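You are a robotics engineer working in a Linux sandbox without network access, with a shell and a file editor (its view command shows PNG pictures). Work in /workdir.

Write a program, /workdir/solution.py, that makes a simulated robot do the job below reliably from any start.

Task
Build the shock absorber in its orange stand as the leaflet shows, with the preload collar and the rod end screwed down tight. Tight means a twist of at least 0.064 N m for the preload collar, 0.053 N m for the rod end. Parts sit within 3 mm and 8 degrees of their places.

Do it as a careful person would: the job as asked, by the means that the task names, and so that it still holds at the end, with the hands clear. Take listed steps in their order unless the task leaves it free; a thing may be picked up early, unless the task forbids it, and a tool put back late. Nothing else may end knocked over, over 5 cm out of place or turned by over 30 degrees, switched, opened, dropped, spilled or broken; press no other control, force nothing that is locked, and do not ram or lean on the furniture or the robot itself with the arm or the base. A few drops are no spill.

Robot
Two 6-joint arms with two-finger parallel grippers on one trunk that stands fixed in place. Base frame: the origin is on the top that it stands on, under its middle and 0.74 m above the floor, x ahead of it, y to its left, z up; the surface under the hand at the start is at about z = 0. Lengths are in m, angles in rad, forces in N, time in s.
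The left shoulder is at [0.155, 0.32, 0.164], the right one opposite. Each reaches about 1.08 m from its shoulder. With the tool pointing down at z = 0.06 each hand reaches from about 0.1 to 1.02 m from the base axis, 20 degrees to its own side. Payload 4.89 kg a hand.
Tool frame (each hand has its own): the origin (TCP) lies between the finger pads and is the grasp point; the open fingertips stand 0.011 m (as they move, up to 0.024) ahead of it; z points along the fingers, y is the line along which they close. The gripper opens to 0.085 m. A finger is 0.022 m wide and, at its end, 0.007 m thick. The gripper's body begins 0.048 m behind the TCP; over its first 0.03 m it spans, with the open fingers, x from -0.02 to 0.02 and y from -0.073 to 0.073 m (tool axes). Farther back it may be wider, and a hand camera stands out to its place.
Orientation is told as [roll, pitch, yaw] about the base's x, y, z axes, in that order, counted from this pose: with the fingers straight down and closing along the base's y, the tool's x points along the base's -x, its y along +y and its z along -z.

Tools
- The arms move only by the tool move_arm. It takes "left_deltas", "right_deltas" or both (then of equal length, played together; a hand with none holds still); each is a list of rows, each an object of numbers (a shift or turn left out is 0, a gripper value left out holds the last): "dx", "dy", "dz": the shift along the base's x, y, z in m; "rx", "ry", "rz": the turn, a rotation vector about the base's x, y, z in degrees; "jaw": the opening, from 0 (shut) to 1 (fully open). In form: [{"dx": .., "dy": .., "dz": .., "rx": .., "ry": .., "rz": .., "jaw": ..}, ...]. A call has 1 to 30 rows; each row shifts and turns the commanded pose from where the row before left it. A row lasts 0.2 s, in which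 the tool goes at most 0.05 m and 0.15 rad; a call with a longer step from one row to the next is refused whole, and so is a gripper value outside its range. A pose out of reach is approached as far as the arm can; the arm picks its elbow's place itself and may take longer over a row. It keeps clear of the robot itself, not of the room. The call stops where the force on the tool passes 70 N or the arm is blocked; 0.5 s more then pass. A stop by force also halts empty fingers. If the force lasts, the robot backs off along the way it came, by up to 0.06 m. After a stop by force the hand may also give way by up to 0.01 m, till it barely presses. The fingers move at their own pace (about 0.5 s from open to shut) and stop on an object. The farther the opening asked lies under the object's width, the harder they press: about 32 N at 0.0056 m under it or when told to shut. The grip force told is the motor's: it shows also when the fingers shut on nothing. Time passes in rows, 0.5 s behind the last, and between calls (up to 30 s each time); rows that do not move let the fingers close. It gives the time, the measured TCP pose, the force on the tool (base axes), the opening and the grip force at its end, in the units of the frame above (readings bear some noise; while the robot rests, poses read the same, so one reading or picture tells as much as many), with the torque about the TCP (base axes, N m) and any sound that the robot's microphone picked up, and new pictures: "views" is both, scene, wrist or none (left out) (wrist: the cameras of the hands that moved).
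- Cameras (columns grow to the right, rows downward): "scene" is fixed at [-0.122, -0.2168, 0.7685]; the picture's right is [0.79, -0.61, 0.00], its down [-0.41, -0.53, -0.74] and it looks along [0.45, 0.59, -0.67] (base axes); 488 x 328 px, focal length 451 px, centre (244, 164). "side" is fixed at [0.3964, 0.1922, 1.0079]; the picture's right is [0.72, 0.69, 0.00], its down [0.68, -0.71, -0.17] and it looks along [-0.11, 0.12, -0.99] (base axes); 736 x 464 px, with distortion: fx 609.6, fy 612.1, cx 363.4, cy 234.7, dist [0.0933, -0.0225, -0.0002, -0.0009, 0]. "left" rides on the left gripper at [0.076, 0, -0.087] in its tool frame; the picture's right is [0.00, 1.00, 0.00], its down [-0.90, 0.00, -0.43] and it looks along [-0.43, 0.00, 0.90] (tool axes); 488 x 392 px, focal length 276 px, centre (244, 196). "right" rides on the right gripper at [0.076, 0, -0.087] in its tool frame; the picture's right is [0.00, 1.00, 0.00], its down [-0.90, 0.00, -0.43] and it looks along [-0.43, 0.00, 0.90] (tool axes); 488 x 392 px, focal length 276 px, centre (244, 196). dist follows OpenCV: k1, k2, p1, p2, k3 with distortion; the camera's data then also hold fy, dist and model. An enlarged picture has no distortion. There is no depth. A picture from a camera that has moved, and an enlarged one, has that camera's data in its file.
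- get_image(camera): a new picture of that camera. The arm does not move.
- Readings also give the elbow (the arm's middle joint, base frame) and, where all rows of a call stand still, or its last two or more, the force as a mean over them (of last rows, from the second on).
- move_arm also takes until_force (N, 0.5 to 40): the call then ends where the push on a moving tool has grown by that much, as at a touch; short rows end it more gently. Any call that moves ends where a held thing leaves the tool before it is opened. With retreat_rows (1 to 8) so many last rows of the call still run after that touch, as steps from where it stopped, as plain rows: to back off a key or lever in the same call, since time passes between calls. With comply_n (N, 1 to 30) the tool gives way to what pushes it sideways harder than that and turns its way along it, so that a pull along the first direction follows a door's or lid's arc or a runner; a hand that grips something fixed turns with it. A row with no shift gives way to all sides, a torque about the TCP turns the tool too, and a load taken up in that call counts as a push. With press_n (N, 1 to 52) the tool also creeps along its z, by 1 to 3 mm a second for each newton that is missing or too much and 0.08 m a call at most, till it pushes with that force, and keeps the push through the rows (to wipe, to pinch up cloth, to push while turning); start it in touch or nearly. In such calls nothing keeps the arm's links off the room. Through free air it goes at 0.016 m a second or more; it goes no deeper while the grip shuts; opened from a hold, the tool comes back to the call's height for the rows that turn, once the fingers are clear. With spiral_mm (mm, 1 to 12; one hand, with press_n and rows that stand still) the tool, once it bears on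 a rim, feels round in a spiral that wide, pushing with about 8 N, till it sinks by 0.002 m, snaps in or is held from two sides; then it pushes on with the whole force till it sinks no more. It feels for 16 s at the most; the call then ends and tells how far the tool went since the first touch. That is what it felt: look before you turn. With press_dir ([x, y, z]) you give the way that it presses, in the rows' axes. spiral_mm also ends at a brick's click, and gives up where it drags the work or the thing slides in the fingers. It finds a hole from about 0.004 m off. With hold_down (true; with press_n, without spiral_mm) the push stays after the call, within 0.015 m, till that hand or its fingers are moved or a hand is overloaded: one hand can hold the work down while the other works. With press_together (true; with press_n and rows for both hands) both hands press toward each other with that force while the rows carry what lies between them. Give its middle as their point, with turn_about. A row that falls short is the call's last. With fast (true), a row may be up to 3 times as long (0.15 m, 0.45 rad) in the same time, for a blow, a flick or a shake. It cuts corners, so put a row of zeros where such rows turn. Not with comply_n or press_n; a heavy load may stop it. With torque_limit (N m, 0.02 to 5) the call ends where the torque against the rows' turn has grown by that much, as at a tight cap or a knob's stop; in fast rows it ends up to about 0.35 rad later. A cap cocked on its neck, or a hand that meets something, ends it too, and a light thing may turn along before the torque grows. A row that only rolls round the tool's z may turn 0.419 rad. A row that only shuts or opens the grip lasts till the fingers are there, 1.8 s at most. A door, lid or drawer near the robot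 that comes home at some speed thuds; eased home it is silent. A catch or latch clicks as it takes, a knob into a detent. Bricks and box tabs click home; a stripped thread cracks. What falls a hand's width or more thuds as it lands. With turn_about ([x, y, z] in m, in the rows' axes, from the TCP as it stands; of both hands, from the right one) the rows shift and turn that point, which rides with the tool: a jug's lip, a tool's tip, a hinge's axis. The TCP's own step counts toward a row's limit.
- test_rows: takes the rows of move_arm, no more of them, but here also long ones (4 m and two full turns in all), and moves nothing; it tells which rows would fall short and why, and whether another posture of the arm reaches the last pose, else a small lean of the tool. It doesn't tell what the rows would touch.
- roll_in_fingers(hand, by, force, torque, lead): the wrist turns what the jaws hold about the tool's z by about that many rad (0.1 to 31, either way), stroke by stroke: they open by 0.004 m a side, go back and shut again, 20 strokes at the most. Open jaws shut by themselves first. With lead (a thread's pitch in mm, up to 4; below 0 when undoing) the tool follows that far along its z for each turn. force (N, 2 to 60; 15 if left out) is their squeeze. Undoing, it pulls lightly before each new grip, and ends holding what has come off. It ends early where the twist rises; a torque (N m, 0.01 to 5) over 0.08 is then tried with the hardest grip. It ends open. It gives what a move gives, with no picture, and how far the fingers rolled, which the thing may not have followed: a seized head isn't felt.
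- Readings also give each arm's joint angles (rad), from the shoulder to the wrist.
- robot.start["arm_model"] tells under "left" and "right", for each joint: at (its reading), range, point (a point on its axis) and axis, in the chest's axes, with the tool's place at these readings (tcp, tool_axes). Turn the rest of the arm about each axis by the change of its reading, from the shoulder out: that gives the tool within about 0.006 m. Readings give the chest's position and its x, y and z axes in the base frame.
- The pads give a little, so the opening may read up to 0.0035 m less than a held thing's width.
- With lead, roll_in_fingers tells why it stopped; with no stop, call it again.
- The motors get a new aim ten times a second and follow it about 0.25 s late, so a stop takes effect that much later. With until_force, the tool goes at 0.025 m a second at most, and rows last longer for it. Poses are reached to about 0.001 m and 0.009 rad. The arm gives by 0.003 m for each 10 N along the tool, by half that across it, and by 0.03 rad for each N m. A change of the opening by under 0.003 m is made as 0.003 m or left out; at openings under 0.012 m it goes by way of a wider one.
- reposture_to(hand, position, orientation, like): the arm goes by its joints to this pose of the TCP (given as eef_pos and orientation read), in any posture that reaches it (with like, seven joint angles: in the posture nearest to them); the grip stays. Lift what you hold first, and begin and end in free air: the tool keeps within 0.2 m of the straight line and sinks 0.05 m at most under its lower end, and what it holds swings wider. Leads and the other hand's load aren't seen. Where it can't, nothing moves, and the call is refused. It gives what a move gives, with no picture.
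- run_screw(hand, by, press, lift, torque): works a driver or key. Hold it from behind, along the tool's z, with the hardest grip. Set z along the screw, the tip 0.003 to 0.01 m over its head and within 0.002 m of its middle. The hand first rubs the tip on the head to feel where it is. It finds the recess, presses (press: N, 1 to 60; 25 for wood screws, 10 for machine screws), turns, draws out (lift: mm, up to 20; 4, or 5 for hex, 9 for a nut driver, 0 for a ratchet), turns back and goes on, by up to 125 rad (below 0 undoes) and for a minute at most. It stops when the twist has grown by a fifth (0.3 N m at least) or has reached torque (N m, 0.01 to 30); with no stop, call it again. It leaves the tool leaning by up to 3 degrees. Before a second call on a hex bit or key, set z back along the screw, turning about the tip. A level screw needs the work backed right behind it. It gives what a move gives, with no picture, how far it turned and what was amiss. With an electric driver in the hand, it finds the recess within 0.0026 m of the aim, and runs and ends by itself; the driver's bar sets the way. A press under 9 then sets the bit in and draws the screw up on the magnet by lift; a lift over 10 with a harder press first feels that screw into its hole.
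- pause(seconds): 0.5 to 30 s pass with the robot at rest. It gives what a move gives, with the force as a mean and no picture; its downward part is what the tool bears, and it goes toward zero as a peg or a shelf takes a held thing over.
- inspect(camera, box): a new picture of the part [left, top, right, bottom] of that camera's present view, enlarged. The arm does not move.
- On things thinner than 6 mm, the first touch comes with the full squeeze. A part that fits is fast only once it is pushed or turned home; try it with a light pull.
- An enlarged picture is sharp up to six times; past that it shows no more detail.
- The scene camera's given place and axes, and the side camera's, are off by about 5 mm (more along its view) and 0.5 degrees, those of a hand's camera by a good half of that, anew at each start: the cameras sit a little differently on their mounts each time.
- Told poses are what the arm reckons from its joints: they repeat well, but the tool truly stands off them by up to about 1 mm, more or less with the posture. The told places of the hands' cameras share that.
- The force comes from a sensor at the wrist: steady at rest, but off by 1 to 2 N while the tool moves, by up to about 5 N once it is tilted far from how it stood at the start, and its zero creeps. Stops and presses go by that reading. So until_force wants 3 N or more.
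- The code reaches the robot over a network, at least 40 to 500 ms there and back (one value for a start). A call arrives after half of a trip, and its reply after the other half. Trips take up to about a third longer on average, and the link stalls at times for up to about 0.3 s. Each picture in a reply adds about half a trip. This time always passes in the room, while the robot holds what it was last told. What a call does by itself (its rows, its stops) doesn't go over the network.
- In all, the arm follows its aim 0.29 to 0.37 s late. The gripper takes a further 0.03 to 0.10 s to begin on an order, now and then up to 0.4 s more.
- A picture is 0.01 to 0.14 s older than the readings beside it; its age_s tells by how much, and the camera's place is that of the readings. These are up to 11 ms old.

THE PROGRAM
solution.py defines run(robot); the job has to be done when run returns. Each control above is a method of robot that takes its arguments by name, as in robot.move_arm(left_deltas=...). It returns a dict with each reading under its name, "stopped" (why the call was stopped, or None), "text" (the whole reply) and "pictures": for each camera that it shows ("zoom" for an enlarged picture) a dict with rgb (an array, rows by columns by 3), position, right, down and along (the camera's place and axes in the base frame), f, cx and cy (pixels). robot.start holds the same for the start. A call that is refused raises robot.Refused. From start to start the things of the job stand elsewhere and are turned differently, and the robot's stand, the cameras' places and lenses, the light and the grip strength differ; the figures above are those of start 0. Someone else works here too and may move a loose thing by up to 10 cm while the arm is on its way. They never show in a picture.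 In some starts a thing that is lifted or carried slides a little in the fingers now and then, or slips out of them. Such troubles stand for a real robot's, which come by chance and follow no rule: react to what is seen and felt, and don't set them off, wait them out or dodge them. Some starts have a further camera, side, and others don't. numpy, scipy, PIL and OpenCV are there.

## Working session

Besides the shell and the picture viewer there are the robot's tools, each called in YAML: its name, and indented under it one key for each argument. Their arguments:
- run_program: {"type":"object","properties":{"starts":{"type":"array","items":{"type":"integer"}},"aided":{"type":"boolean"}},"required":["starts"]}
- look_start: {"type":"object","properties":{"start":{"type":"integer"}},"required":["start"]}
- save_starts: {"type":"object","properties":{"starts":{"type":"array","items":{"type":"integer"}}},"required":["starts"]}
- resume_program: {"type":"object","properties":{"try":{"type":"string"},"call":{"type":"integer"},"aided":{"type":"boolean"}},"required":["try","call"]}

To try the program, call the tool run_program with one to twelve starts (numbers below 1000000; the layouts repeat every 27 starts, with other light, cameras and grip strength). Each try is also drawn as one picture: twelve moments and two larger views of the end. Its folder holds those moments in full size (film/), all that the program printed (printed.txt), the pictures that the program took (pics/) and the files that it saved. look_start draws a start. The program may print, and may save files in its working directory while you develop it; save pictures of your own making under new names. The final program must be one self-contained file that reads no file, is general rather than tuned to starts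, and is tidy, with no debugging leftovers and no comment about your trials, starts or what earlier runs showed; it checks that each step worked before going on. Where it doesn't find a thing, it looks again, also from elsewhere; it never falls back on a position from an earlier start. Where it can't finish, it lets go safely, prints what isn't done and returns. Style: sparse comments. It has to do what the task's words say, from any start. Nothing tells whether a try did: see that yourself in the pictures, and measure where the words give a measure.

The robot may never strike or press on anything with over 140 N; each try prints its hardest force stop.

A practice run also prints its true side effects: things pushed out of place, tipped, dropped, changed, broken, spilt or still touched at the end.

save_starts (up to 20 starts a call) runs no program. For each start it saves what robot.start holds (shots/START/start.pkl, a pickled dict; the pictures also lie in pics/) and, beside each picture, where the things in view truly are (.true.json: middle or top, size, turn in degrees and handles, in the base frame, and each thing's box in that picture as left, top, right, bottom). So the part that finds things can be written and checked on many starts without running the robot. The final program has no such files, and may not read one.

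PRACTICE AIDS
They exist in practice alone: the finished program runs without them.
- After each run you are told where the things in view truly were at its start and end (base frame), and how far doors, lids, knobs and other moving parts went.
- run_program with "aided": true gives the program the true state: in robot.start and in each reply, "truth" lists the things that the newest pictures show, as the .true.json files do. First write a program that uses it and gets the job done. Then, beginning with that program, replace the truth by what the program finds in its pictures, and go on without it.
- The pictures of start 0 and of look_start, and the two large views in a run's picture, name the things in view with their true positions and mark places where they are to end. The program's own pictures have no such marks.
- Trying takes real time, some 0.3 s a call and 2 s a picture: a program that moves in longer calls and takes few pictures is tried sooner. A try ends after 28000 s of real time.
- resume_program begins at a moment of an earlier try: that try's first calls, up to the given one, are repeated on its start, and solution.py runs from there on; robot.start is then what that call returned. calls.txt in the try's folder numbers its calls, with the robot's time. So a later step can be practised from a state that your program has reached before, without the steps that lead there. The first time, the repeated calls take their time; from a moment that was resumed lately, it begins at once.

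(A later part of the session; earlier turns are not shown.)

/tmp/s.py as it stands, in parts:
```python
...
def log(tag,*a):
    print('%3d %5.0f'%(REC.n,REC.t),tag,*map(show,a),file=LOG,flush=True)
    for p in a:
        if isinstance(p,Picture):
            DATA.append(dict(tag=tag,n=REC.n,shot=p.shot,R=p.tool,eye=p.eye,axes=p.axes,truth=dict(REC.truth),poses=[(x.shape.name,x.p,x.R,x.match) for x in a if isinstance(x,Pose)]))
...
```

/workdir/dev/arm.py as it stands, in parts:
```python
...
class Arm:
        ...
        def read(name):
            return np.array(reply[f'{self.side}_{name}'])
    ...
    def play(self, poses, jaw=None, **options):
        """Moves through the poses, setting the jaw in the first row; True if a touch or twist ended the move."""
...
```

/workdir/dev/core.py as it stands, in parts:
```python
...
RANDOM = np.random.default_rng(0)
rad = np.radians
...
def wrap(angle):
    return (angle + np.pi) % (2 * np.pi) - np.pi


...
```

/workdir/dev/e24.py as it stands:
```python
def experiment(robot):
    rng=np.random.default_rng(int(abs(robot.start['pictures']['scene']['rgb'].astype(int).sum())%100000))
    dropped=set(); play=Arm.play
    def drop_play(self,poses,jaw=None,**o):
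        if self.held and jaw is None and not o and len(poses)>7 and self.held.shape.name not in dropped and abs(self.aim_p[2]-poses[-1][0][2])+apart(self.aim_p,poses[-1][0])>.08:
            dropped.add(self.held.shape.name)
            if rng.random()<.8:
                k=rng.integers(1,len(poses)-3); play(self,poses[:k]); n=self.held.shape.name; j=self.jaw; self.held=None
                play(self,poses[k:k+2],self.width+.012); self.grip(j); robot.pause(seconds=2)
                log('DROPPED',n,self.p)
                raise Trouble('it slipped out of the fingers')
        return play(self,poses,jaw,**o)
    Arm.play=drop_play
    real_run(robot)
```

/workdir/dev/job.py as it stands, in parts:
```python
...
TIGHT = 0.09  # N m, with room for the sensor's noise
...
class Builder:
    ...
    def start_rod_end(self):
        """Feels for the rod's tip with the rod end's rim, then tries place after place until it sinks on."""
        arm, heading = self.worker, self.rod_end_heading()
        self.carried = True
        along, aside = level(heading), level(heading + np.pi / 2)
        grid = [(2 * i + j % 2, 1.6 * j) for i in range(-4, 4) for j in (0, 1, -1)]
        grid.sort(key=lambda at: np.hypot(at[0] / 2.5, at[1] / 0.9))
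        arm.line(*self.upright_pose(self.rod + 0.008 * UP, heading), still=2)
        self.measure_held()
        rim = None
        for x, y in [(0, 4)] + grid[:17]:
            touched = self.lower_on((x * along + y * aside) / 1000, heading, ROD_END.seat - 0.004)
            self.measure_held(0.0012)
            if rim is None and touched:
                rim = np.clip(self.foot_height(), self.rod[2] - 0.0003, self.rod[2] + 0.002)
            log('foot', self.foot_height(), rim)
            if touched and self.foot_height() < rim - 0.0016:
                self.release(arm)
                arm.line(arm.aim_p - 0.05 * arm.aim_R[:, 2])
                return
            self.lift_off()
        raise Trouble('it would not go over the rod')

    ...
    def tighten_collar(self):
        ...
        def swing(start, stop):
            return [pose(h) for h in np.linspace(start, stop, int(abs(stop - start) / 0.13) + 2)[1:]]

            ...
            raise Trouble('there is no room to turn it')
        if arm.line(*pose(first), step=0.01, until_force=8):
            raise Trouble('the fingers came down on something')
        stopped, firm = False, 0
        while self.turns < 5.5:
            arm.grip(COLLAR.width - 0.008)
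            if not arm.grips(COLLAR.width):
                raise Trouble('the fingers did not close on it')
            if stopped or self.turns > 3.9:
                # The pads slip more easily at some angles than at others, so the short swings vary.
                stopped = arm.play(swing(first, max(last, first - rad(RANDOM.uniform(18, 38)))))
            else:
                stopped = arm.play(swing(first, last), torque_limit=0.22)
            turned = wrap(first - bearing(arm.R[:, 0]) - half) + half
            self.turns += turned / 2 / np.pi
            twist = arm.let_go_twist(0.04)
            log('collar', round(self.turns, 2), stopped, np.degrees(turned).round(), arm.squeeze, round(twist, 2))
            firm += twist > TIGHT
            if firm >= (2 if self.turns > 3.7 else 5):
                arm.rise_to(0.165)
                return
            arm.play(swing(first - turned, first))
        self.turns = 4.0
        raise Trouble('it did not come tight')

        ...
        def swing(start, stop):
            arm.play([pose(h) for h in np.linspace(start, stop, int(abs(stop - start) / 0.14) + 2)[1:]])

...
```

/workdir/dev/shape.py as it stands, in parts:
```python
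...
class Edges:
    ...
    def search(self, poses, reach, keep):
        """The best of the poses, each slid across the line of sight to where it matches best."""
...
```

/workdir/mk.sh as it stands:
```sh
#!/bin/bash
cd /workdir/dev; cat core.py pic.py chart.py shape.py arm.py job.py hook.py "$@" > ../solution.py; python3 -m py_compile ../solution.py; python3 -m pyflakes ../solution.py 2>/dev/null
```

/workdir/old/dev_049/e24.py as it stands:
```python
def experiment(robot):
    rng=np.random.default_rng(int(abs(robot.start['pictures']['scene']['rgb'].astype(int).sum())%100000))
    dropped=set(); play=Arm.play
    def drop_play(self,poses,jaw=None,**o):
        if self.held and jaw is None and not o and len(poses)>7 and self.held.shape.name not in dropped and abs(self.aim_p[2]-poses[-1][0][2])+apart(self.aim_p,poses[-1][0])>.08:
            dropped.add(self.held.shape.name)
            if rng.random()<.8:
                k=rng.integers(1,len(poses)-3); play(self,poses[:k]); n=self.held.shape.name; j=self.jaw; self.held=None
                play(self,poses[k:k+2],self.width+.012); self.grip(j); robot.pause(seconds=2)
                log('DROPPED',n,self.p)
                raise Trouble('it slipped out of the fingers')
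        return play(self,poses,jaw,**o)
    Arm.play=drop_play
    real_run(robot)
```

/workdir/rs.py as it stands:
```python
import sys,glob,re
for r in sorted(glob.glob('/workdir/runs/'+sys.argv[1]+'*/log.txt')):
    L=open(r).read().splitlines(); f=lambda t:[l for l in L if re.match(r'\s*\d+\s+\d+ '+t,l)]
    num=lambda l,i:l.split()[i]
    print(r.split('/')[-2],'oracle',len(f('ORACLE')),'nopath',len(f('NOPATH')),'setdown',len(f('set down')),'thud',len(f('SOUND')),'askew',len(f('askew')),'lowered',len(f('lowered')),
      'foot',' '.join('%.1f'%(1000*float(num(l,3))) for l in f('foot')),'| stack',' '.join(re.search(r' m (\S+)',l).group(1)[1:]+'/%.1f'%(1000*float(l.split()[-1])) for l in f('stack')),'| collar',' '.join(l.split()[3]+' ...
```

View /workdir/m.png

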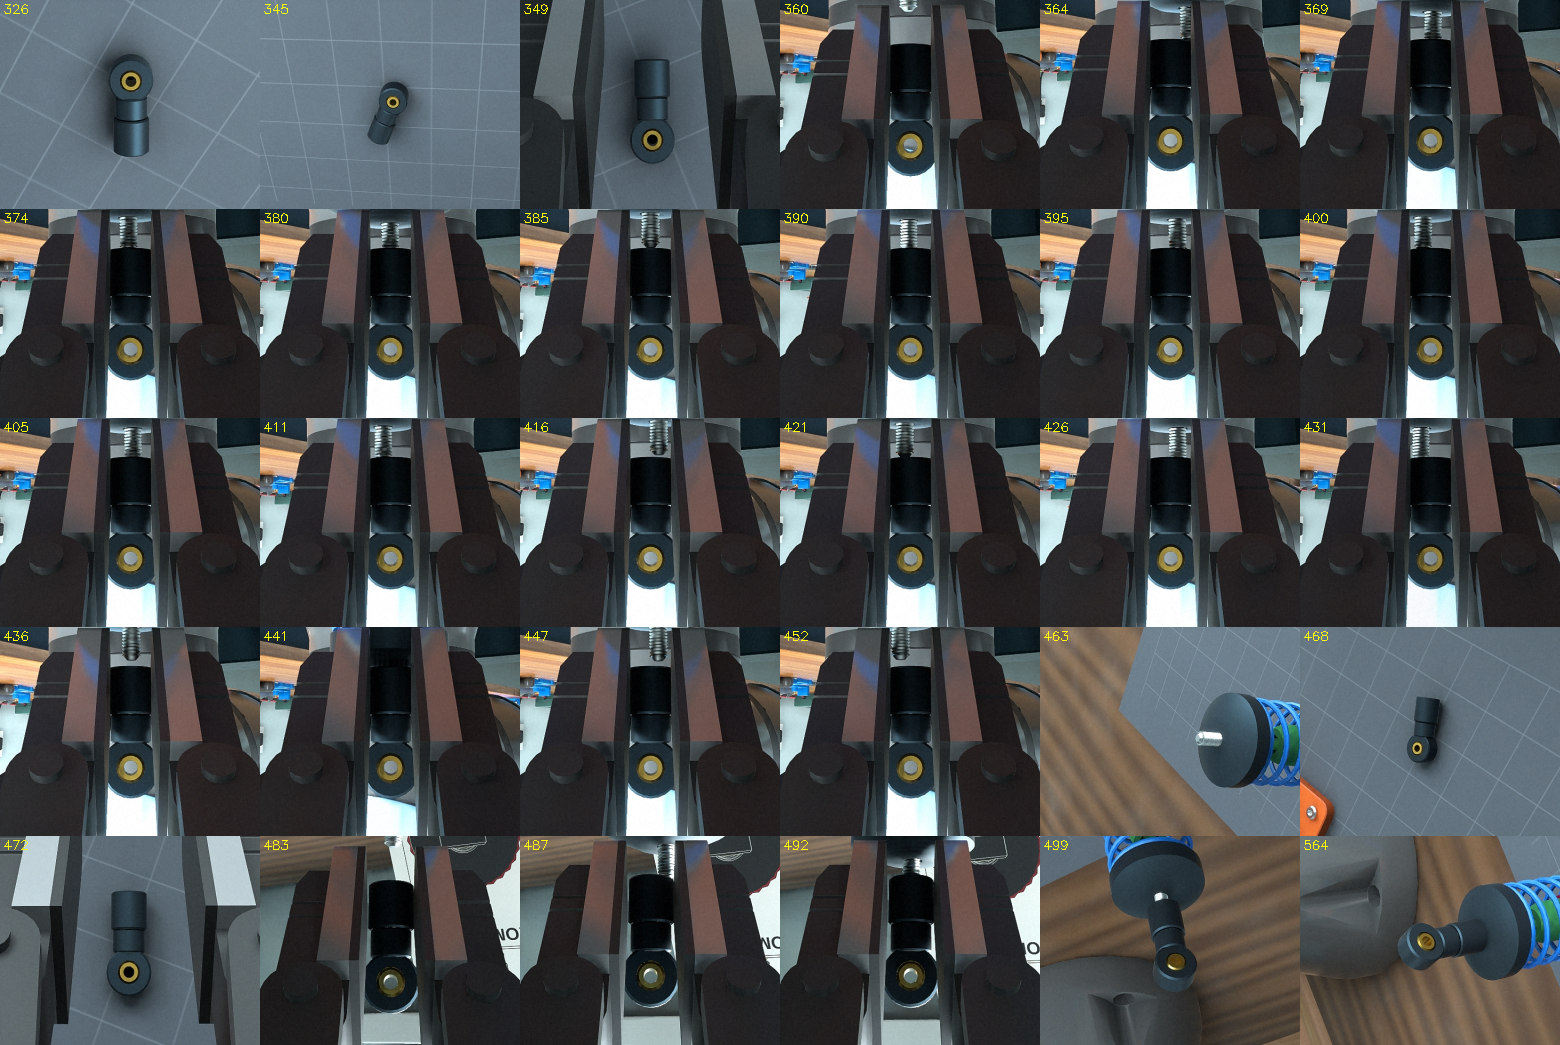

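run_program:
  starts: [108,16,25,18,26,11]
  aided: true

```text
start 108: the program ran to its end; ended at 772 s after 467 calls; force stops 0; side effects: none; picture: runs/052_start108/film.png
truly, at the start (base frame, m): short spring middle [0.317, 0.192, 0.009], turned -175.0 degrees; spring coupler middle [0.089, 0.308, 0.007], turned 67.0 degrees; bump stop middle [0.159, 0.261, 0.007], turned -45.0 degrees; long spring middle [0.368, 0.243, 0.023], turned 59.0 degrees; spring seat middle [0.329, 0.316, 0.006], turned -58.0 degrees; preload collar middle [0.2, 0.343, 0.006], turned -35.0 degrees; rod end middle [0.389, 0.289, 0.005], turned 120.0 degrees; leaflet middle [0.545, 0.451, 0.133], turned -84.0 degrees; peg stand middle [0.31, 0.13, 0.009], turned -90.0 degrees; gearbox cover middle [0.325, -0.128, 0.016], turned -87.0 degrees
truly, at the end (base frame, m): short spring middle [0.25, 0.32, 0.058], turned -110.0 degrees; spring coupler middle [0.25, 0.32, 0.07], turned 62.0 degrees; bump stop middle [0.25, 0.32, 0.099], turned -72.0 degrees; long spring middle [0.251, 0.319, 0.096], turned 35.0 degrees; spring seat middle [0.25, 0.32, 0.121], turned -66.0 degrees; preload collar middle [0.25, 0.32, 0.046], turned -13.0 degrees; rod end middle [0.25, 0.32, 0.141], turned 90.0 degrees
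preload collar: the fingers did not close on it
rod end: it slipped out of the fingers
The shock absorber is built.
calls 467 t 771.8 cpu 21

start 16: the program ran to its end; ended at 697 s after 392 calls; force stops 0; side effects: none; picture: runs/052_start16/film.png
truly, at the start (base frame, m): short spring middle [0.233, 0.209, 0.009], turned -142.0 degrees; spring coupler middle [0.171, 0.176, 0.007], turned -15.0 degrees; bump stop middle [0.117, 0.158, 0.007], turned -30.0 degrees; long spring middle [0.215, 0.262, 0.023], turned 73.0 degrees; spring seat middle [0.208, 0.434, 0.006], turned 71.0 degrees; preload collar middle [0.297, 0.454, 0.006], turned 152.0 degrees; rod end middle [0.312, 0.374, 0.005], turned 78.0 degrees; leaflet middle [0.54, 0.431, 0.133], turned -94.0 degrees; shock body middle [0.25, 0.32, 0.075], turned -90.0 degrees; peg stand middle [0.31, 0.13, 0.009], turned -90.0 degrees; gearbox cover middle [0.325, -0.128, 0.016], turned -87.0 degrees; skate bearing middle [0.226, -0.088, 0.017], turned -90.0 degrees; skate bearing middle [0.226, -0.13, 0.017], turned -90.0 degrees; skate bearing middle [0.184, -0.088, 0.017], turned -90.0 degrees
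truly, at the end (base frame, m): short spring middle [0.25, 0.32, 0.058], turned -168.0 degrees; spring coupler middle [0.25, 0.32, 0.07], turned -81.0 degrees; bump stop middle [0.25, 0.32, 0.099], turned -95.0 degrees; long spring middle [0.25, 0.32, 0.096], turned 66.0 degrees; spring seat middle [0.25, 0.32, 0.121], turned 55.0 degrees; preload collar middle [0.25, 0.32, 0.046], turned 165.0 degrees; rod end middle [0.25, 0.32, 0.141], turned 91.0 degrees
The shock absorber is built.
calls 392 t 696.8 cpu 14

start 25: the program ran to its end; ended at 899 s after 441 calls; force stops 0; side effects: none; picture: runs/052_start25/film.png
truly, at the start (base frame, m): short spring middle [0.247, 0.095, 0.009], turned 138.0 degrees; spring coupler middle [0.345, 0.5, 0.007], turned 137.0 degrees; bump stop middle [0.378, 0.283, 0.007], turned -165.0 degrees; long spring middle [0.164, 0.303, 0.023], turned -164.0 degrees; spring seat middle [0.308, 0.091, 0.006], turned 70.0 degrees; preload collar middle [0.418, 0.469, 0.006], turned 68.0 degrees; rod end middle [0.423, 0.215, 0.005], turned 146.0 degrees; leaflet middle [0.559, 0.466, 0.133], turned -91.0 degrees; gearbox cover middle [0.325, -0.078, 0.016], turned -87.0 degrees; peg stand middle [0.31, 0.18, 0.009], turned -90.0 degrees; bearing rack middle [0.205, -0.08, 0.009], turned -90.0 degrees; shock body middle [0.25, 0.37, 0.075], turned -90.0 degrees
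truly, at the end (base frame, m): short spring middle [0.25, 0.37, 0.058], turned 58.0 degrees; spring coupler middle [0.25, 0.37, 0.07], turned 166.0 degrees; bump stop middle [0.25, 0.37, 0.099], turned -24.0 degrees; long spring middle [0.25, 0.37, 0.096], turned -166.0 degrees; spring seat middle [0.25, 0.37, 0.121], turned -9.0 degrees; preload collar middle [0.25, 0.37, 0.046], turned 106.0 degrees; rod end middle [0.25, 0.37, 0.141], turned 90.0 degrees
long spring: it is no longer where it was seen
The shock absorber is built.
calls 441 t 898.5 cpu 19

start 18: the program ran to its end; ended at 780 s after 430 calls; force stops 0; side effects: none; picture: runs/052_start18/film.png
truly, at the start (base frame, m): short spring middle [0.194, 0.008, 0.009], turned 167.0 degrees; spring coupler middle [0.198, -0.14, 0.007], turned -76.0 degrees; bump stop middle [0.33, 0.047, 0.007], turned -139.0 degrees; long spring middle [0.451, -0.238, 0.023], turned -110.0 degrees; spring seat middle [0.335, -0.404, 0.006], turned -38.0 degrees; preload collar middle [0.281, -0.256, 0.006], turned 68.0 degrees; rod end middle [0.393, -0.149, 0.005], turned 29.0 degrees; shock body middle [0.3, -0.13, 0.075], turned -90.0 degrees; leaflet middle [0.618, 0.044, 0.133], turned -93.0 degrees; gearbox cover middle [0.375, -0.578, 0.016], turned -87.0 degrees; peg stand middle [0.36, -0.32, 0.009], turned -90.0 degrees; skate bearing middle [0.276, -0.538, 0.017], turned -90.0 degrees; leaflet middle [0.619, -0.82, 0.133], turned -90.0 degrees
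truly, at the end (base frame, m): short spring middle [0.3, -0.13, 0.058], turned 75.0 degrees; spring coupler middle [0.3, -0.13, 0.07], turned -60.0 degrees; bump stop middle [0.3, -0.13, 0.099], turned -152.0 degrees; long spring middle [0.3, -0.13, 0.096], turned 142.0 degrees; spring seat middle [0.3, -0.13, 0.121], turned -139.0 degrees; preload collar middle [0.3, -0.13, 0.046], turned 30.0 degrees; rod end middle [0.3, -0.13, 0.141], turned -88.0 degrees
short spring: it slipped out of the fingers
long spring: it slipped out of the fingers
long spring: the fingers did not close on it
The shock absorber is built.
calls 430 t 779.9 cpu 20

start 26: the program ran to its end; ended at 854 s after 417 calls; force stops 0; side effects: none; picture: runs/052_start26/film.png
truly, at the start (base frame, m): short spring middle [0.416, 0.28, 0.009], turned -141.0 degrees; spring coupler middle [0.3, 0.242, 0.007], turned -29.0 degrees; bump stop middle [0.338, 0.504, 0.007], turned 25.0 degrees; long spring middle [0.24, 0.285, 0.023], turned -2.0 degrees; spring seat middle [0.317, 0.075, 0.006], turned -82.0 degrees; preload collar middle [0.389, 0.348, 0.006], turned -102.0 degrees; rod end middle [0.325, 0.435, 0.005], turned 11.0 degrees; peg stand middle [0.36, 0.13, 0.009], turned -90.0 degrees; gearbox cover middle [0.375, -0.128, 0.016], turned -87.0 degrees; skate bearing middle [0.276, -0.088, 0.017], turned -90.0 degrees
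truly, at the end (base frame, m): short spring middle [0.3, 0.32, 0.058], turned -142.0 degrees; spring coupler middle [0.3, 0.32, 0.07], turned -51.0 degrees; bump stop middle [0.3, 0.32, 0.099], turned 45.0 degrees; long spring middle [0.3, 0.32, 0.096], turned 16.0 degrees; spring seat middle [0.3, 0.32, 0.121], turned -165.0 degrees; preload collar middle [0.3, 0.32, 0.046], turned -75.0 degrees; rod end middle [0.3, 0.32, 0.141], turned 91.0 degrees
The shock absorber is built.
calls 417 t 854.0 cpu 14

start 11: the program ran to its end; ended at 910 s after 522 calls; force stops 0; side effects: none; picture: runs/052_start11/film.png
truly, at the start (base frame, m): short spring middle [0.227, 0.273, 0.009], turned -97.0 degrees; spring coupler middle [0.26, 0.135, 0.007], turned -51.0 degrees; long spring middle [0.415, 0.341, 0.023], turned 126.0 degrees; spring seat middle [0.262, 0.35, 0.006], turned -73.0 degrees; preload collar middle [0.441, 0.239, 0.006], turned -164.0 degrees; rod end middle [0.151, 0.196, 0.005], turned 10.0 degrees; peg stand middle [0.36, 0.08, 0.009], turned -90.0 degrees; gearbox cover middle [0.375, -0.178, 0.016], turned -87.0 degrees; shock body middle [0.3, 0.27, 0.075], turned -90.0 degrees; skate bearing middle [0.276, -0.138, 0.017], turned -90.0 degrees; skate bearing middle [0.276, -0.18, 0.017], turned -90.0 degrees; skate bearing middle [0.234, -0.138, 0.017], turned -90.0 degrees; bearing rack middle [0.255, -0.18, 0.009], turned -90.0 degrees; leaflet middle [0.615, 0.379, 0.133], turned -93.0 degrees; skate bearing middle [0.234, -0.18, 0.017], turned -90.0 degrees; skate bearing middle [0.234, -0.222, 0.017], turned -90.0 degrees
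truly, at the end (base frame, m): short spring middle [0.3, 0.27, 0.058], turned 37.0 degrees; spring coupler middle [0.3, 0.27, 0.07], turned 144.0 degrees; bump stop middle [0.3, 0.27, 0.099], turned -87.0 degrees; long spring middle [0.3, 0.27, 0.096], turned 150.0 degrees; spring seat middle [0.3, 0.27, 0.121], turned -129.0 degrees; preload collar middle [0.3, 0.27, 0.046], turned -151.0 degrees; rod end middle [0.3, 0.27, 0.141], turned -90.0 degrees
bump stop: the fingers did not close on it
rod end: it would not go over the rod
The shock absorber is built.
calls 522 t 909.8 cpu 20
```

```bash
cd /workdir && python3 rs.py 052; for s in 18 108; do grep -A14 "slipped" runs/052_start$s/log.txt | grep -vE "identify" | cut -c1-190; echo; done
```

```text
052_start108 oracle 16 nopath 0 setdown 2 thud 0 askew 0 lowered 8 foot 135.8 132.3 | stack .64/0.5 .60/-3.6 .67/0.9 .54/1.0 .59/1.1 .53/-0.4 .66/1.1 .64/0.8 .68/-4.1 | collar 4.01:0.11 4.09:0.3 sq 0.1 free max 0.09 twist ['6.42', '0.17']
052_start11 oracle 0 nopath 0 setdown 1 thud 0 askew 0 lowered 27 foot 134.8 134.3 135.5 133.5 135.6 134.5 135.1 134.7 133.9 134.6 135.7 135.4 134.8 134.6 136.4 127.9 136.5 136.4 135.3 131.8 | stack .49/0.9 .53/-3.0 .46/-0.2 .43/0.4 .54/0.4 .46/-0.4 .54/1.1 .14/-2.1 .69/-0.1 .70/-4.4 | collar 3.95:0.04 4.01:0.12 4.06:0.43 sq 0.1 free max 0.05 twist ['6.42', '0.19']
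052_start16 oracle 0 nopath 0 setdown 1 thud 0 askew 0 lowered 8 foot 134.9 132.1 | stack .62/-0.2 .59/-3.9 .70/0.6 .54/0.7 .58/0.6 .51/-0.8 .63/0.2 .63/-0.0 .65/-4.5 | collar 4.01:0.12 4.1:0.16 sq 0.0 free max 0.04 twist ['6.42', '0.16']
052_start18 oracle 0 nopath 0 setdown 2 thud 0 askew 0 lowered 8 foot 134.7 131.4 | stack .64/-1.3 .57/-4.6 .55/0.1 .43/-0.4 .50/-0.5 .49/-0.4 .54/-0.1 .70/-1.0 .78/-5.6 | collar 4.0:0.15 sq 0.0 free max 0.12 twist ['6.42', '0.18']
052_start25 oracle 2 nopath 0 setdown 1 thud 0 askew 0 lowered 8 foot 136.7 133.3 | stack .61/0.5 .52/-3.2 .52/1.2 .50/1.3 .57/1.3 .52/0.3 .60/1.0 .76/0.6 .81/-3.9 | collar 4.0:0.1 4.08:0.11 sq 0.1 free max 0.05 twist ['6.42', '0.19']
052_start26 oracle 0 nopath 0 setdown 1 thud 0 askew 0 lowered 8 foot 136.5 133.0 | stack .65/1.5 .57/-2.5 .73/1.8 .54/2.3 .58/1.7 .54/1.5 .65/1.4 .77/1.5 .78/-3.3 | collar 3.97:-0.02 4.06:0.09 4.16:0.06 4.25:0.18 4.34:0.16 sq 0.1 free max 0.03 twist ['6.42', '0.19']
124   259 TROUBLE it slipped out of the fingers
130   265 peer <short spring [194.2 -18.9  13.3] ax [-0.01  1.    0.  ] m 0.66 err [-0.8  0.1  0.3] tilt 90> True 
132   270 grasp left True [90.7232 52.    ] (0, 0) -37.99999999999999
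133   270 hover <short spring [195.2 -20.5  13.3] ax [0.03 1.   0.  ] m 0.36 err [ 0.2 -1.5  0.3] tilt 90> 
138   279 grip 0.0263 21.7 [ 0.0004  0.0004 -0.0005]
141   285 set down [ 0.2456 -0.0358  0.    ] [ 80. -38.] [ 0.0002 -0.0035 -1.    ] 0.007531556885488764
149   294 peer <short spring [246.4 -29.6   9. ] ax [0. 0. 1.] m 0.77 err [ 0.4 -0.6  0. ] tilt 0> True 
151   300 grasp left True [-150.    38.6] (0, 0) None
152   300 hover <short spring [246.4 -29.1   9. ] ax [0. 0. 1.] m 0.65 err [ 0.4 -0.1  0. ] tilt 0> 
157   307 grip 0.0263 21.2 [ 0.0004  0.0006 -0.0001]
162   314 held <short spring [ 301.4 -129.9  155.5] ax [-0.  0.  1.] m 0.53 err [ 0.4  0.1 -0.5] tilt 0>  <short spring [ 300.5 -130.6  155.7] ax [-0.  0.  1.] m 0.65 err [-0.5 -0.6 -0.3] ti
166   328 lowered True [0. 0. 0.] 0.04891904974866637 0.049
171   334 stack <short spring [ 300.9 -131.    58.1] ax [0. 0. 1.] m 0.55 err [0.9 0.  0.1] tilt 0>  8.517249939298671e-05
--
238   426 TROUBLE it slipped out of the fingers
244   433 peer <long spring [ 431.2 -260.9   13.3] ax [0.74 0.67 0.  ] m 0.68 err [ 0.2 -0.9 -0.7] tilt 90> True 
246   436 grasp left True [222.1218 -36.    ] (0, 0) 54.0
247   436 hover <long spring [ 431.  -260.4   13.3] ax [0.74 0.67 0.  ] m 0.59 err [ 0.  -0.4 -0.7] tilt 90> 
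252   445 grip 0.0266 22.0 [ 0.0001 -0.0001 -0.0003]
255   452 set down [ 0.3556 -0.2263  0.    ] [-140.   54.] [ 0.0002  0.0003 -1.    ] 0.0
263   462 peer <long spring [ 358.8 -225.4   23. ] ax [0. 0. 1.] m 0.78 err [ 1.8 -0.4  0. ] tilt 0> True 
265   465 grasp left True [-140.    38.6] (0, 0) None
266   465 hover <long spring [ 357.4 -225.6   23. ] ax [0. 0. 1.] m 0.57 err [ 0.4 -0.6  0. ] tilt 0> 
271   476 grip 0.0 17.1 [-0.0009 -0.0002 -0.0003]
271   476 TROUBLE the fingers did not close on it
278   482 peer <long spring [ 372.3 -247.    13.3] ax [-0.68  0.73  0.  ] m -0.14 err [-26.7  23.   -9.7] tilt 0> True 

348   512 TROUBLE it slipped out of the fingers
355   519 peer <rod end [390.4 290.4   4.8] ax [ 0.68  0.73 -0.08] m 0.60 err [ 0.4  0.4 -0.2] tilt 95> True 
357   523 grasp right True [227.3555   0.    ] (0, 0) 0.0
358   523 hover <rod end [390.4 290.4   4.8] ax [ 0.68  0.73 -0.08] m 0.77 err [ 0.4  0.4 -0.2] tilt 95> 
363   530 grip 0.012 31.9 [ 0.0001 -0.0003 -0.0001]
366   538 set down [0.3348 0.25   0.    ] [20.  0.] [-0.9369 -0.3392 -0.0847] 0.0009965119609917639
375   549 peer <rod end [335.4 250.6   4.8] ax [-0.94 -0.34 -0.08] m 0.58 err [ 0.4  0.6 -0.2] tilt 95> True 
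377   553 grasp right True [19.9187 53.    ] (0, 0) None
378   553 hover <rod end [335.6 250.4   4.8] ax [-0.94 -0.33 -0.08] m 0.80 err [ 0.6  0.4 -0.2] tilt 95> 
383   561 grip 0.0116 31.4 [-0.0003 -0.0006 -0.0002]
386   569 rod end heading 0.41000000000000014 327.61852908410503
388   570 held <rod end [250.4 320.3 156.1] ax [-0. -0.  1.] m 0.80 err [-0.6  0.3  1.1] tilt 1>  <rod end [250.4 320.3 156.4] ax [-0. -0.  1.] m 0.80 err [-0.6  0.3  1.4] tilt 1>
391   575 lowered True [0.0021 0.0034 0.    ] 0.135818113519384 0.1318
```

```bash
cd /workdir && python3 - <<'E'
s=open('dev/job.py').read()
old=s[s.index("            if stopped or self.turns > 3.9:"):s.index("            turned = wrap(first - bearing")]
s=s.replace(old,'''            feeling = stopped or self.turns > 3.9
            if feeling:  # the pads slip more easily at some angles than at others, so these short swings vary
                stopped = arm.play(swing(first, max(last, first - rad(RANDOM.uniform(18, 38)))))
            else:
                stopped = arm.play(swing(first, last), torque_limit=0.22)
''')
s=s.replace("            firm += twist > TIGHT\n","            firm += feeling and twist > TIGHT\n")
s=s.replace("""            log('collar', round(self.turns, 2), stopped, np.degrees(turned).round(), arm.squeeze, round(twist, 2))""","""            log('collar', round(self.turns, 2), stopped, np.degrees(turned).round(), feeling, round(twist, 2))""")
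open('dev/job.py','w').write(s)
E
sed -n '/peer <rod end/,/TROUBLE/p' runs/052_start11/log.txt | grep -vE "identify| foot" | cut -c1-200 | head -48
```

```text
310   531 peer <rod end [150.4 196.5   4.8] ax [ 0.19 -0.98 -0.08] m 0.57 err [-0.6  0.5 -0.2] tilt 95> True 
312   536 grasp right True [100.8063  47.    ] (0, 0) None
313   536 hover <rod end [150.6 196.9   4.8] ax [ 0.17 -0.98 -0.08] m 0.69 err [-0.4  0.9 -0.2] tilt 95> 
318   543 grip 0.0101 43.8 [-0.0001  0.0002  0.0002]
322   554 rod end heading 0.41000000000000014 327.59846738773183
324   556 held <rod end [299.9 270.3 157.4] ax [-0.  0.  1.] m 0.69 err [-0.1  0.3 -0.6] tilt 1>  <rod end [299.9 270.3 156.7] ax [-0.  0.  1.] m 0.69 err [-0.1  0.3 -1.3] tilt 1>
327   560 lowered True [0.0021 0.0034 0.    ] 0.13481599027060875 0.1318
328   560 held <rod end [302.2 273.9 148.4] ax [0. 0. 1.] m 0.69 err [ 0.2  0.9 -0.6] tilt 1>  <rod end [302.2 273.9 148.5] ax [0. 0. 1.] m 0.69 err [ 0.2  0.9 -0.5] tilt 1>
332   566 lowered True [0. 0. 0.] 0.13431599027060875 0.1318
333   566 held <rod end [299.4 270.6 148. ] ax [0. 0. 1.] m 0.69 err [ 0.4 -0.4  0. ] tilt 1>  <rod end [299.4 270.6 148. ] ax [0. 0. 1.] m 0.69 err [ 0.4 -0.4 -0. ] tilt 1>
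337   571 lowered True [-0.0017  0.0011  0.    ] 0.13554167282940427 0.1318
338   571 held <rod end [298.2 272.1 148.8] ax [ 0.   -0.01  1.  ] m 0.69 err [ 0.2  0.1 -0.2] tilt 1>  <rod end [298.2 272.1 149.2] ax [ 0.   -0.01  1.  ] m 0.69 err [0.2 0.1 0.2] tilt 1>
342   577 lowered True [ 0.0017 -0.0011  0.    ] 0.13351594109598366 0.1318
343   577 held <rod end [301.  269.1 147.7] ax [-0.  0.  1.] m 0.69 err [-0.   0.1 -0.3] tilt 1>  <rod end [301.  269.1 147.2] ax [-0.  0.  1.] m 0.69 err [-0.   0.1 -0.8] tilt 1>
347   582 lowered True [-0.0034  0.0021  0.    ] 0.13561594109598368 0.1318
348   582 held <rod end [296.8 272.8 149.4] ax [-0.  0.  1.] m 0.69 err [-0.2 -0.2 -0.6] tilt 1>  <rod end [296.8 272.8 149.3] ax [-0.  0.  1.] m 0.69 err [-0.2 -0.2 -0.7] tilt 1>
352   588 lowered True [ 0.0034 -0.0021  0.    ] 0.13451594109598367 0.1318
353   588 held <rod end [302.8 268.  148.3] ax [-0.  0.  1.] m 0.69 err [-0.2  0.  -0.7] tilt 1>  <rod end [302.8 268.  148.2] ax [-0.  0.  1.] m 0.69 err [-0.2  0.  -0.8] tilt 1>
357   593 lowered True [0.     0.0019 0.    ] 0.13512051522869617 0.1318
358   593 held <rod end [299.6 272.7 148.7] ax [ 0.   -0.01  1.  ] m 0.69 err [-0.4 -0.3 -0.3] tilt 1>  <rod end [299.6 272.7 148.8] ax [ 0.   -0.01  1.  ] m 0.69 err [-0.4 -0.3 -0.2] tilt 1>
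362   598 lowered True [-0.0017 -0.0008 -0.    ] 0.13472077967550933 0.1318
363   598 held <rod end [298.3 269.6 148.4] ax [ 0.   -0.01  1.  ] m 0.69 err [ 0.3  0.6 -0.6] tilt 1>  <rod end [298.3 269.6 148.4] ax [ 0.   -0.01  1.  ] m 0.69 err [ 0.3  0.6 -0.6] tilt 1>
367   604 lowered True [0.0017 0.0008 0.    ] 0.1338750641841904 0.1318
368   604 held <rod end [301.4 271.2 147.6] ax [0.   0.01 1.  ] m 0.69 err [ 0.4  0.2 -0.4] tilt 0>  <rod end [301.4 271.2 147.5] ax [0.   0.01 1.  ] m 0.69 err [ 0.4  0.2 -0.5] tilt 0>
372   610 lowered True [-0.     -0.0019  0.    ] 0.13459936956635904 0.1318
373   610 held <rod end [299.5 268.1 148.4] ax [ 0. -0.  1.] m 0.69 err [-0.5  0.1 -0.6] tilt 1>  <rod end [299.5 268.1 148.2] ax [ 0. -0.  1.] m 0.69 err [-0.5  0.1 -0.8] tilt 1>
377   615 lowered True [-0.0017  0.003   0.    ] 0.13569936956635906 0.1318
378   615 held <rod end [297.6 273.2 149.5] ax [ 0. -0.  1.] m 0.69 err [-0.4  0.2 -0.5] tilt 1>  <rod end [297.6 273.2 149.3] ax [ 0. -0.  1.] m 0.69 err [-0.4  0.2 -0.7] tilt 1>
382   620 lowered True [-0.0034  0.0003 -0.    ] 0.13541206683118087 0.1318
383   620 held <rod end [296.4 270.4 149.4] ax [-0.01  0.    1.  ] m 0.69 err [-0.6  0.4  0.4] tilt 1>  <rod end [296.4 270.4 149.1] ax [-0.01  0.    1.  ] m 0.69 err [-0.6  0.4  0.1] tilt 1>
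387   626 lowered True [ 0.0034 -0.0003  0.    ] 0.1348208836673159 0.1318
388   626 held <rod end [303.5 270.2 148.3] ax [0.01 0.   1.  ] m 0.69 err [-0.5  0.2 -0.7] tilt 0>  <rod end [303.5 270.2 148.5] ax [0.01 0.   1.  ] m 0.69 err [-0.5  0.2 -0.5] tilt 0>
392   632 lowered True [ 0.0017 -0.003   0.    ] 0.13459931490716182 0.1318
393   632 held <rod end [301.7 267.  148.4] ax [ 0. -0.  1.] m 0.69 err [-0.3  0.  -0.6] tilt 0>  <rod end [301.7 267.  148.2] ax [ 0. -0.  1.] m 0.69 err [-0.3  0.  -0.8] tilt 0>
397   637 lowered True [-0.0051  0.0032  0.    ] 0.13641204363113285 0.1318
398   637 held <rod end [294.2 273.2 150.7] ax [-0.01  0.    1.  ] m 0.69 err [0.2 0.2 0.7] tilt 1>  <rod end [294.2 273.2 150.1] ax [-0.01  0.    1.  ] m 0.69 err [0.2 0.2 0.1] tilt 1>
402   643 lowered False [ 0.0051 -0.0032  0.    ] 0.12789931490716183 0.1318
403   643 held <rod end [305.4 267.4 141.7] ax [ 0. -0.  1.] m 0.69 err [ 0.4  0.4 -0.3] tilt 0>  <rod end [305.4 267.4 141.5] ax [ 0. -0.  1.] m 0.69 err [ 0.4  0.4 -0.5] tilt 0>
407   648 lowered True [-0.0034  0.004   0.    ] 0.13649927751736501 0.1318
408   648 held <rod end [296.2 274.9 150.2] ax [ 0. -0.  1.] m 0.69 err [ 0.2 -0.1  0.2] tilt 0>  <rod end [296.2 274.9 150.1] ax [ 0. -0.  1.] m 0.69 err [ 0.2 -0.1  0.1] tilt 0>
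412   653 lowered True [-0.0051  0.0013 -0.    ] 0.1363993149071618 0.1318
413   653 held <rod end [294.6 271.9 150.8] ax [ 0. -0.  1.] m 0.69 err [-0.4 -0.1  0.8] tilt 0>  <rod end [294.6 271.9 150. ] ax [ 0. -0.  1.] m 0.69 err [-0.4 -0.1  0. ] tilt 0>
414   655 TROUBLE it would not go over the rod
429   677 peer <rod end [384.  199.8   4.8] ax [-0.94 -0.32 -0.08] m 0.58 err [-0.  -0.2 -0.2] tilt 95> True 
431   681 grasp right True [18.7822 53.    ] (0, 0) None
432   681 hover <rod end [384.3 199.8   4.8] ax [-0.95 -0.31 -0.08] m 0.71 err [ 0.3 -0.2 -0.2] tilt 95> 
437   688 grip 0.0115 43.8 [ 0.0004  0.0005 -0.0001]
441   699 rod end heading 0.41000000000000014 147.59846738773183
```

```bash
cd /workdir && python3 - <<'E'
import glob,re,numpy as np,collections
C=collections.Counter()
for f in sorted(glob.glob('runs/0[345]*/log.txt')):
    L=open(f).read().splitlines(); seq=None
    for i,l in enumerate(L):
        w=l.split()
        if 'rod end heading' in l: seq=[]; h=np.radians(float(w[-1]))
        elif seq is not None and w[2]=='lowered':
            n=np.array(re.search(r'\[(.*)\]',l).group(1).split(),float)*1000
            seq.append((round(n[0]*np.cos(h)+n[1]*np.sin(h)),round(-n[0]*np.sin(h)+n[1]*np.cos(h),1),round(float(w[-2])*1000,1)))
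        elif seq is not None and w[2] in('stack','TROUBLE'):
            C[len(seq),w[2]]+=1
            if len(seq)!=2: print(f.split('/')[1],w[2],' '.join('(%g,%g)%.1f'%s for s in seq))
            seq=None
print(C)
E
```

```text
035_start1 stack (0,4)131.8
035_start17 stack (0,4)131.8
035_start5 stack (0,4)131.8
052_start11 TROUBLE (0,4)134.8 (0,0)134.3 (-2,0)135.5 (2,-0)133.5 (-4,-0)135.6 (4,0)134.5 (-1,1.6)135.1 (-1,-1.6)134.7 (1,1.6)133.9 (1,-1.6)134.6 (-3,1.6)135.7 (-3,-1.6)135.4 (3,1.6)134.8 (3,-1.6)134.6 (-6,-0)136.4 (6,0)127.9 (-5,1.6)136.5 (-5,-1.6)136.4
Counter({(2, 'stack'): 40, (1, 'stack'): 3, (2, 'TROUBLE'): 2, (18, 'TROUBLE'): 1})
```

```bash
cd /workdir && python3 - <<'E'
s=open('dev/job.py').read()
s=s.replace("""        grid = [(2 * i + j % 2, 1.6 * j) for i in range(-4, 4) for j in (0, 1, -1)]
""","""        grid = [(2 * i + j % 2, 1.6 * j) for i in range(-4, 4) for j in (0, 1, -1)]
        grid += [(1.1, 0), (-1.1, 0), (0, 0.9), (0, -0.9)]
""").replace("grid[:17]","grid[:21]")
open('dev/job.py','w').write(s)
import glob
for f in sorted(glob.glob('runs/0[345]*/log.txt')):
    L=open(f).read().splitlines(); seq=None
    for i,l in enumerate(L):
        w=l.split()
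        if 'rod end heading' in l: seq=i
        elif seq is not None and w[2] in('stack','TROUBLE'):
            if w[2]=='TROUBLE' and i-seq<12: print(f,*[x[:150] for x in L[seq:i+3]],sep='\n')
            seq=None
E
./mk.sh e24.py
```

```text
runs/037_start11/log.txt
314   542 rod end heading 0.41000000000000014 147.62697489406045
316   544 held <rod end [299.7 269.8 157.5] ax [ 0. -0.  1.] m 0.68 err [ 0.7 -0.2  0.5] tilt 1>  <rod end [299.7 269.8 156.6] ax [ 0. -0.  1.] m 0.68
319   548 lowered True [-0.0021 -0.0034  0.    ] 0.1349146768294483 0.1318
320   548 held <rod end [297.8 266.7 148.7] ax [ 0. -0.  1.] m 0.68 err [ 0.8 -0.3 -0.3] tilt 0>  <rod end [297.8 266.7 148.6] ax [ 0. -0.  1.] m 0.68
320   548 foot 0.1349146768294483 0.1349146768294483
324   554 lowered True [-0.  0.  0.] 0.1316146768294483 0.1318
325   554 held <rod end [299.8 270.5 145.1] ax [ 0. -0.  1.] m 0.68 err [-0.2 -0.5  0.1] tilt 0>  <rod end [299.8 270.5 145.3] ax [ 0. -0.  1.] m 0.68
325   554 foot 0.1316146768294483 0.1349146768294483
331   569 STOP stopped in row 1 (right hand): the force on the tool passed its limit at 503 N (the readings are from after the stop); the commanded po
331   569 TROUBLE the right arm was stopped: stopped in row 1 (right hand): the force on the tool passed its limit at 503 N (the readings are from aft
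332   572 STOP stopped in row 1 (right hand): the force on the tool passed its limit at 272 N (the readings are from after the stop); the commanded po
332   572 TROUBLE the right arm was stopped: stopped in row 1 (right hand): the force on the tool passed its limit at 272 N (the readings are from aft
runs/037_start3/log.txt
340   563 rod end heading 0.41000000000000014 147.47313756693907
342   564 held <rod end [300.3 269.4 156.8] ax [-0. -0.  1.] m 0.64 err [ 0.3 -0.6  0.8] tilt 1>  <rod end [300.3 269.4 156.4] ax [-0. -0.  1.] m 0.64
345   569 lowered True [-0.0022 -0.0034  0.    ] 0.1356683334419515 0.1318
346   569 held <rod end [298.4 265.4 149. ] ax [-0. -0.  1.] m 0.64 err [ 0.4 -0.6 -0. ] tilt 0>  <rod end [298.4 265.4 149.3] ax [-0. -0.  1.] m 0.64
346   569 foot 0.1356683334419515 0.1356683334419515
350   574 lowered True [-0.  0.  0.] 0.13212848347902675 0.1318
351   574 held <rod end [300.2 269.9 145.5] ax [-0. -0.  1.] m 0.64 err [ 0.2 -0.1  0.5] tilt 0>  <rod end [300.2 269.9 145.8] ax [-0. -0.  1.] m 0.64
351   574 foot 0.13212848347902675 0.1356683334419515
357   589 STOP stopped in row 1 (right hand): the force on the tool passed its limit at 563 N (the readings are from after the stop); the commanded po
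357   589 TROUBLE the right arm was stopped: stopped in row 1 (right hand): the force on the tool passed its limit at 563 N (the readings are from aft
358   591 STOP stopped in row 1 (left hand): the arm was blocked (arm near the other arm); the commanded pose is now the measured one
358   591 TROUBLE the right arm was stopped: stopped in row 1 (left hand): the arm was blocked (arm near the other arm); the commanded pose is now the
```

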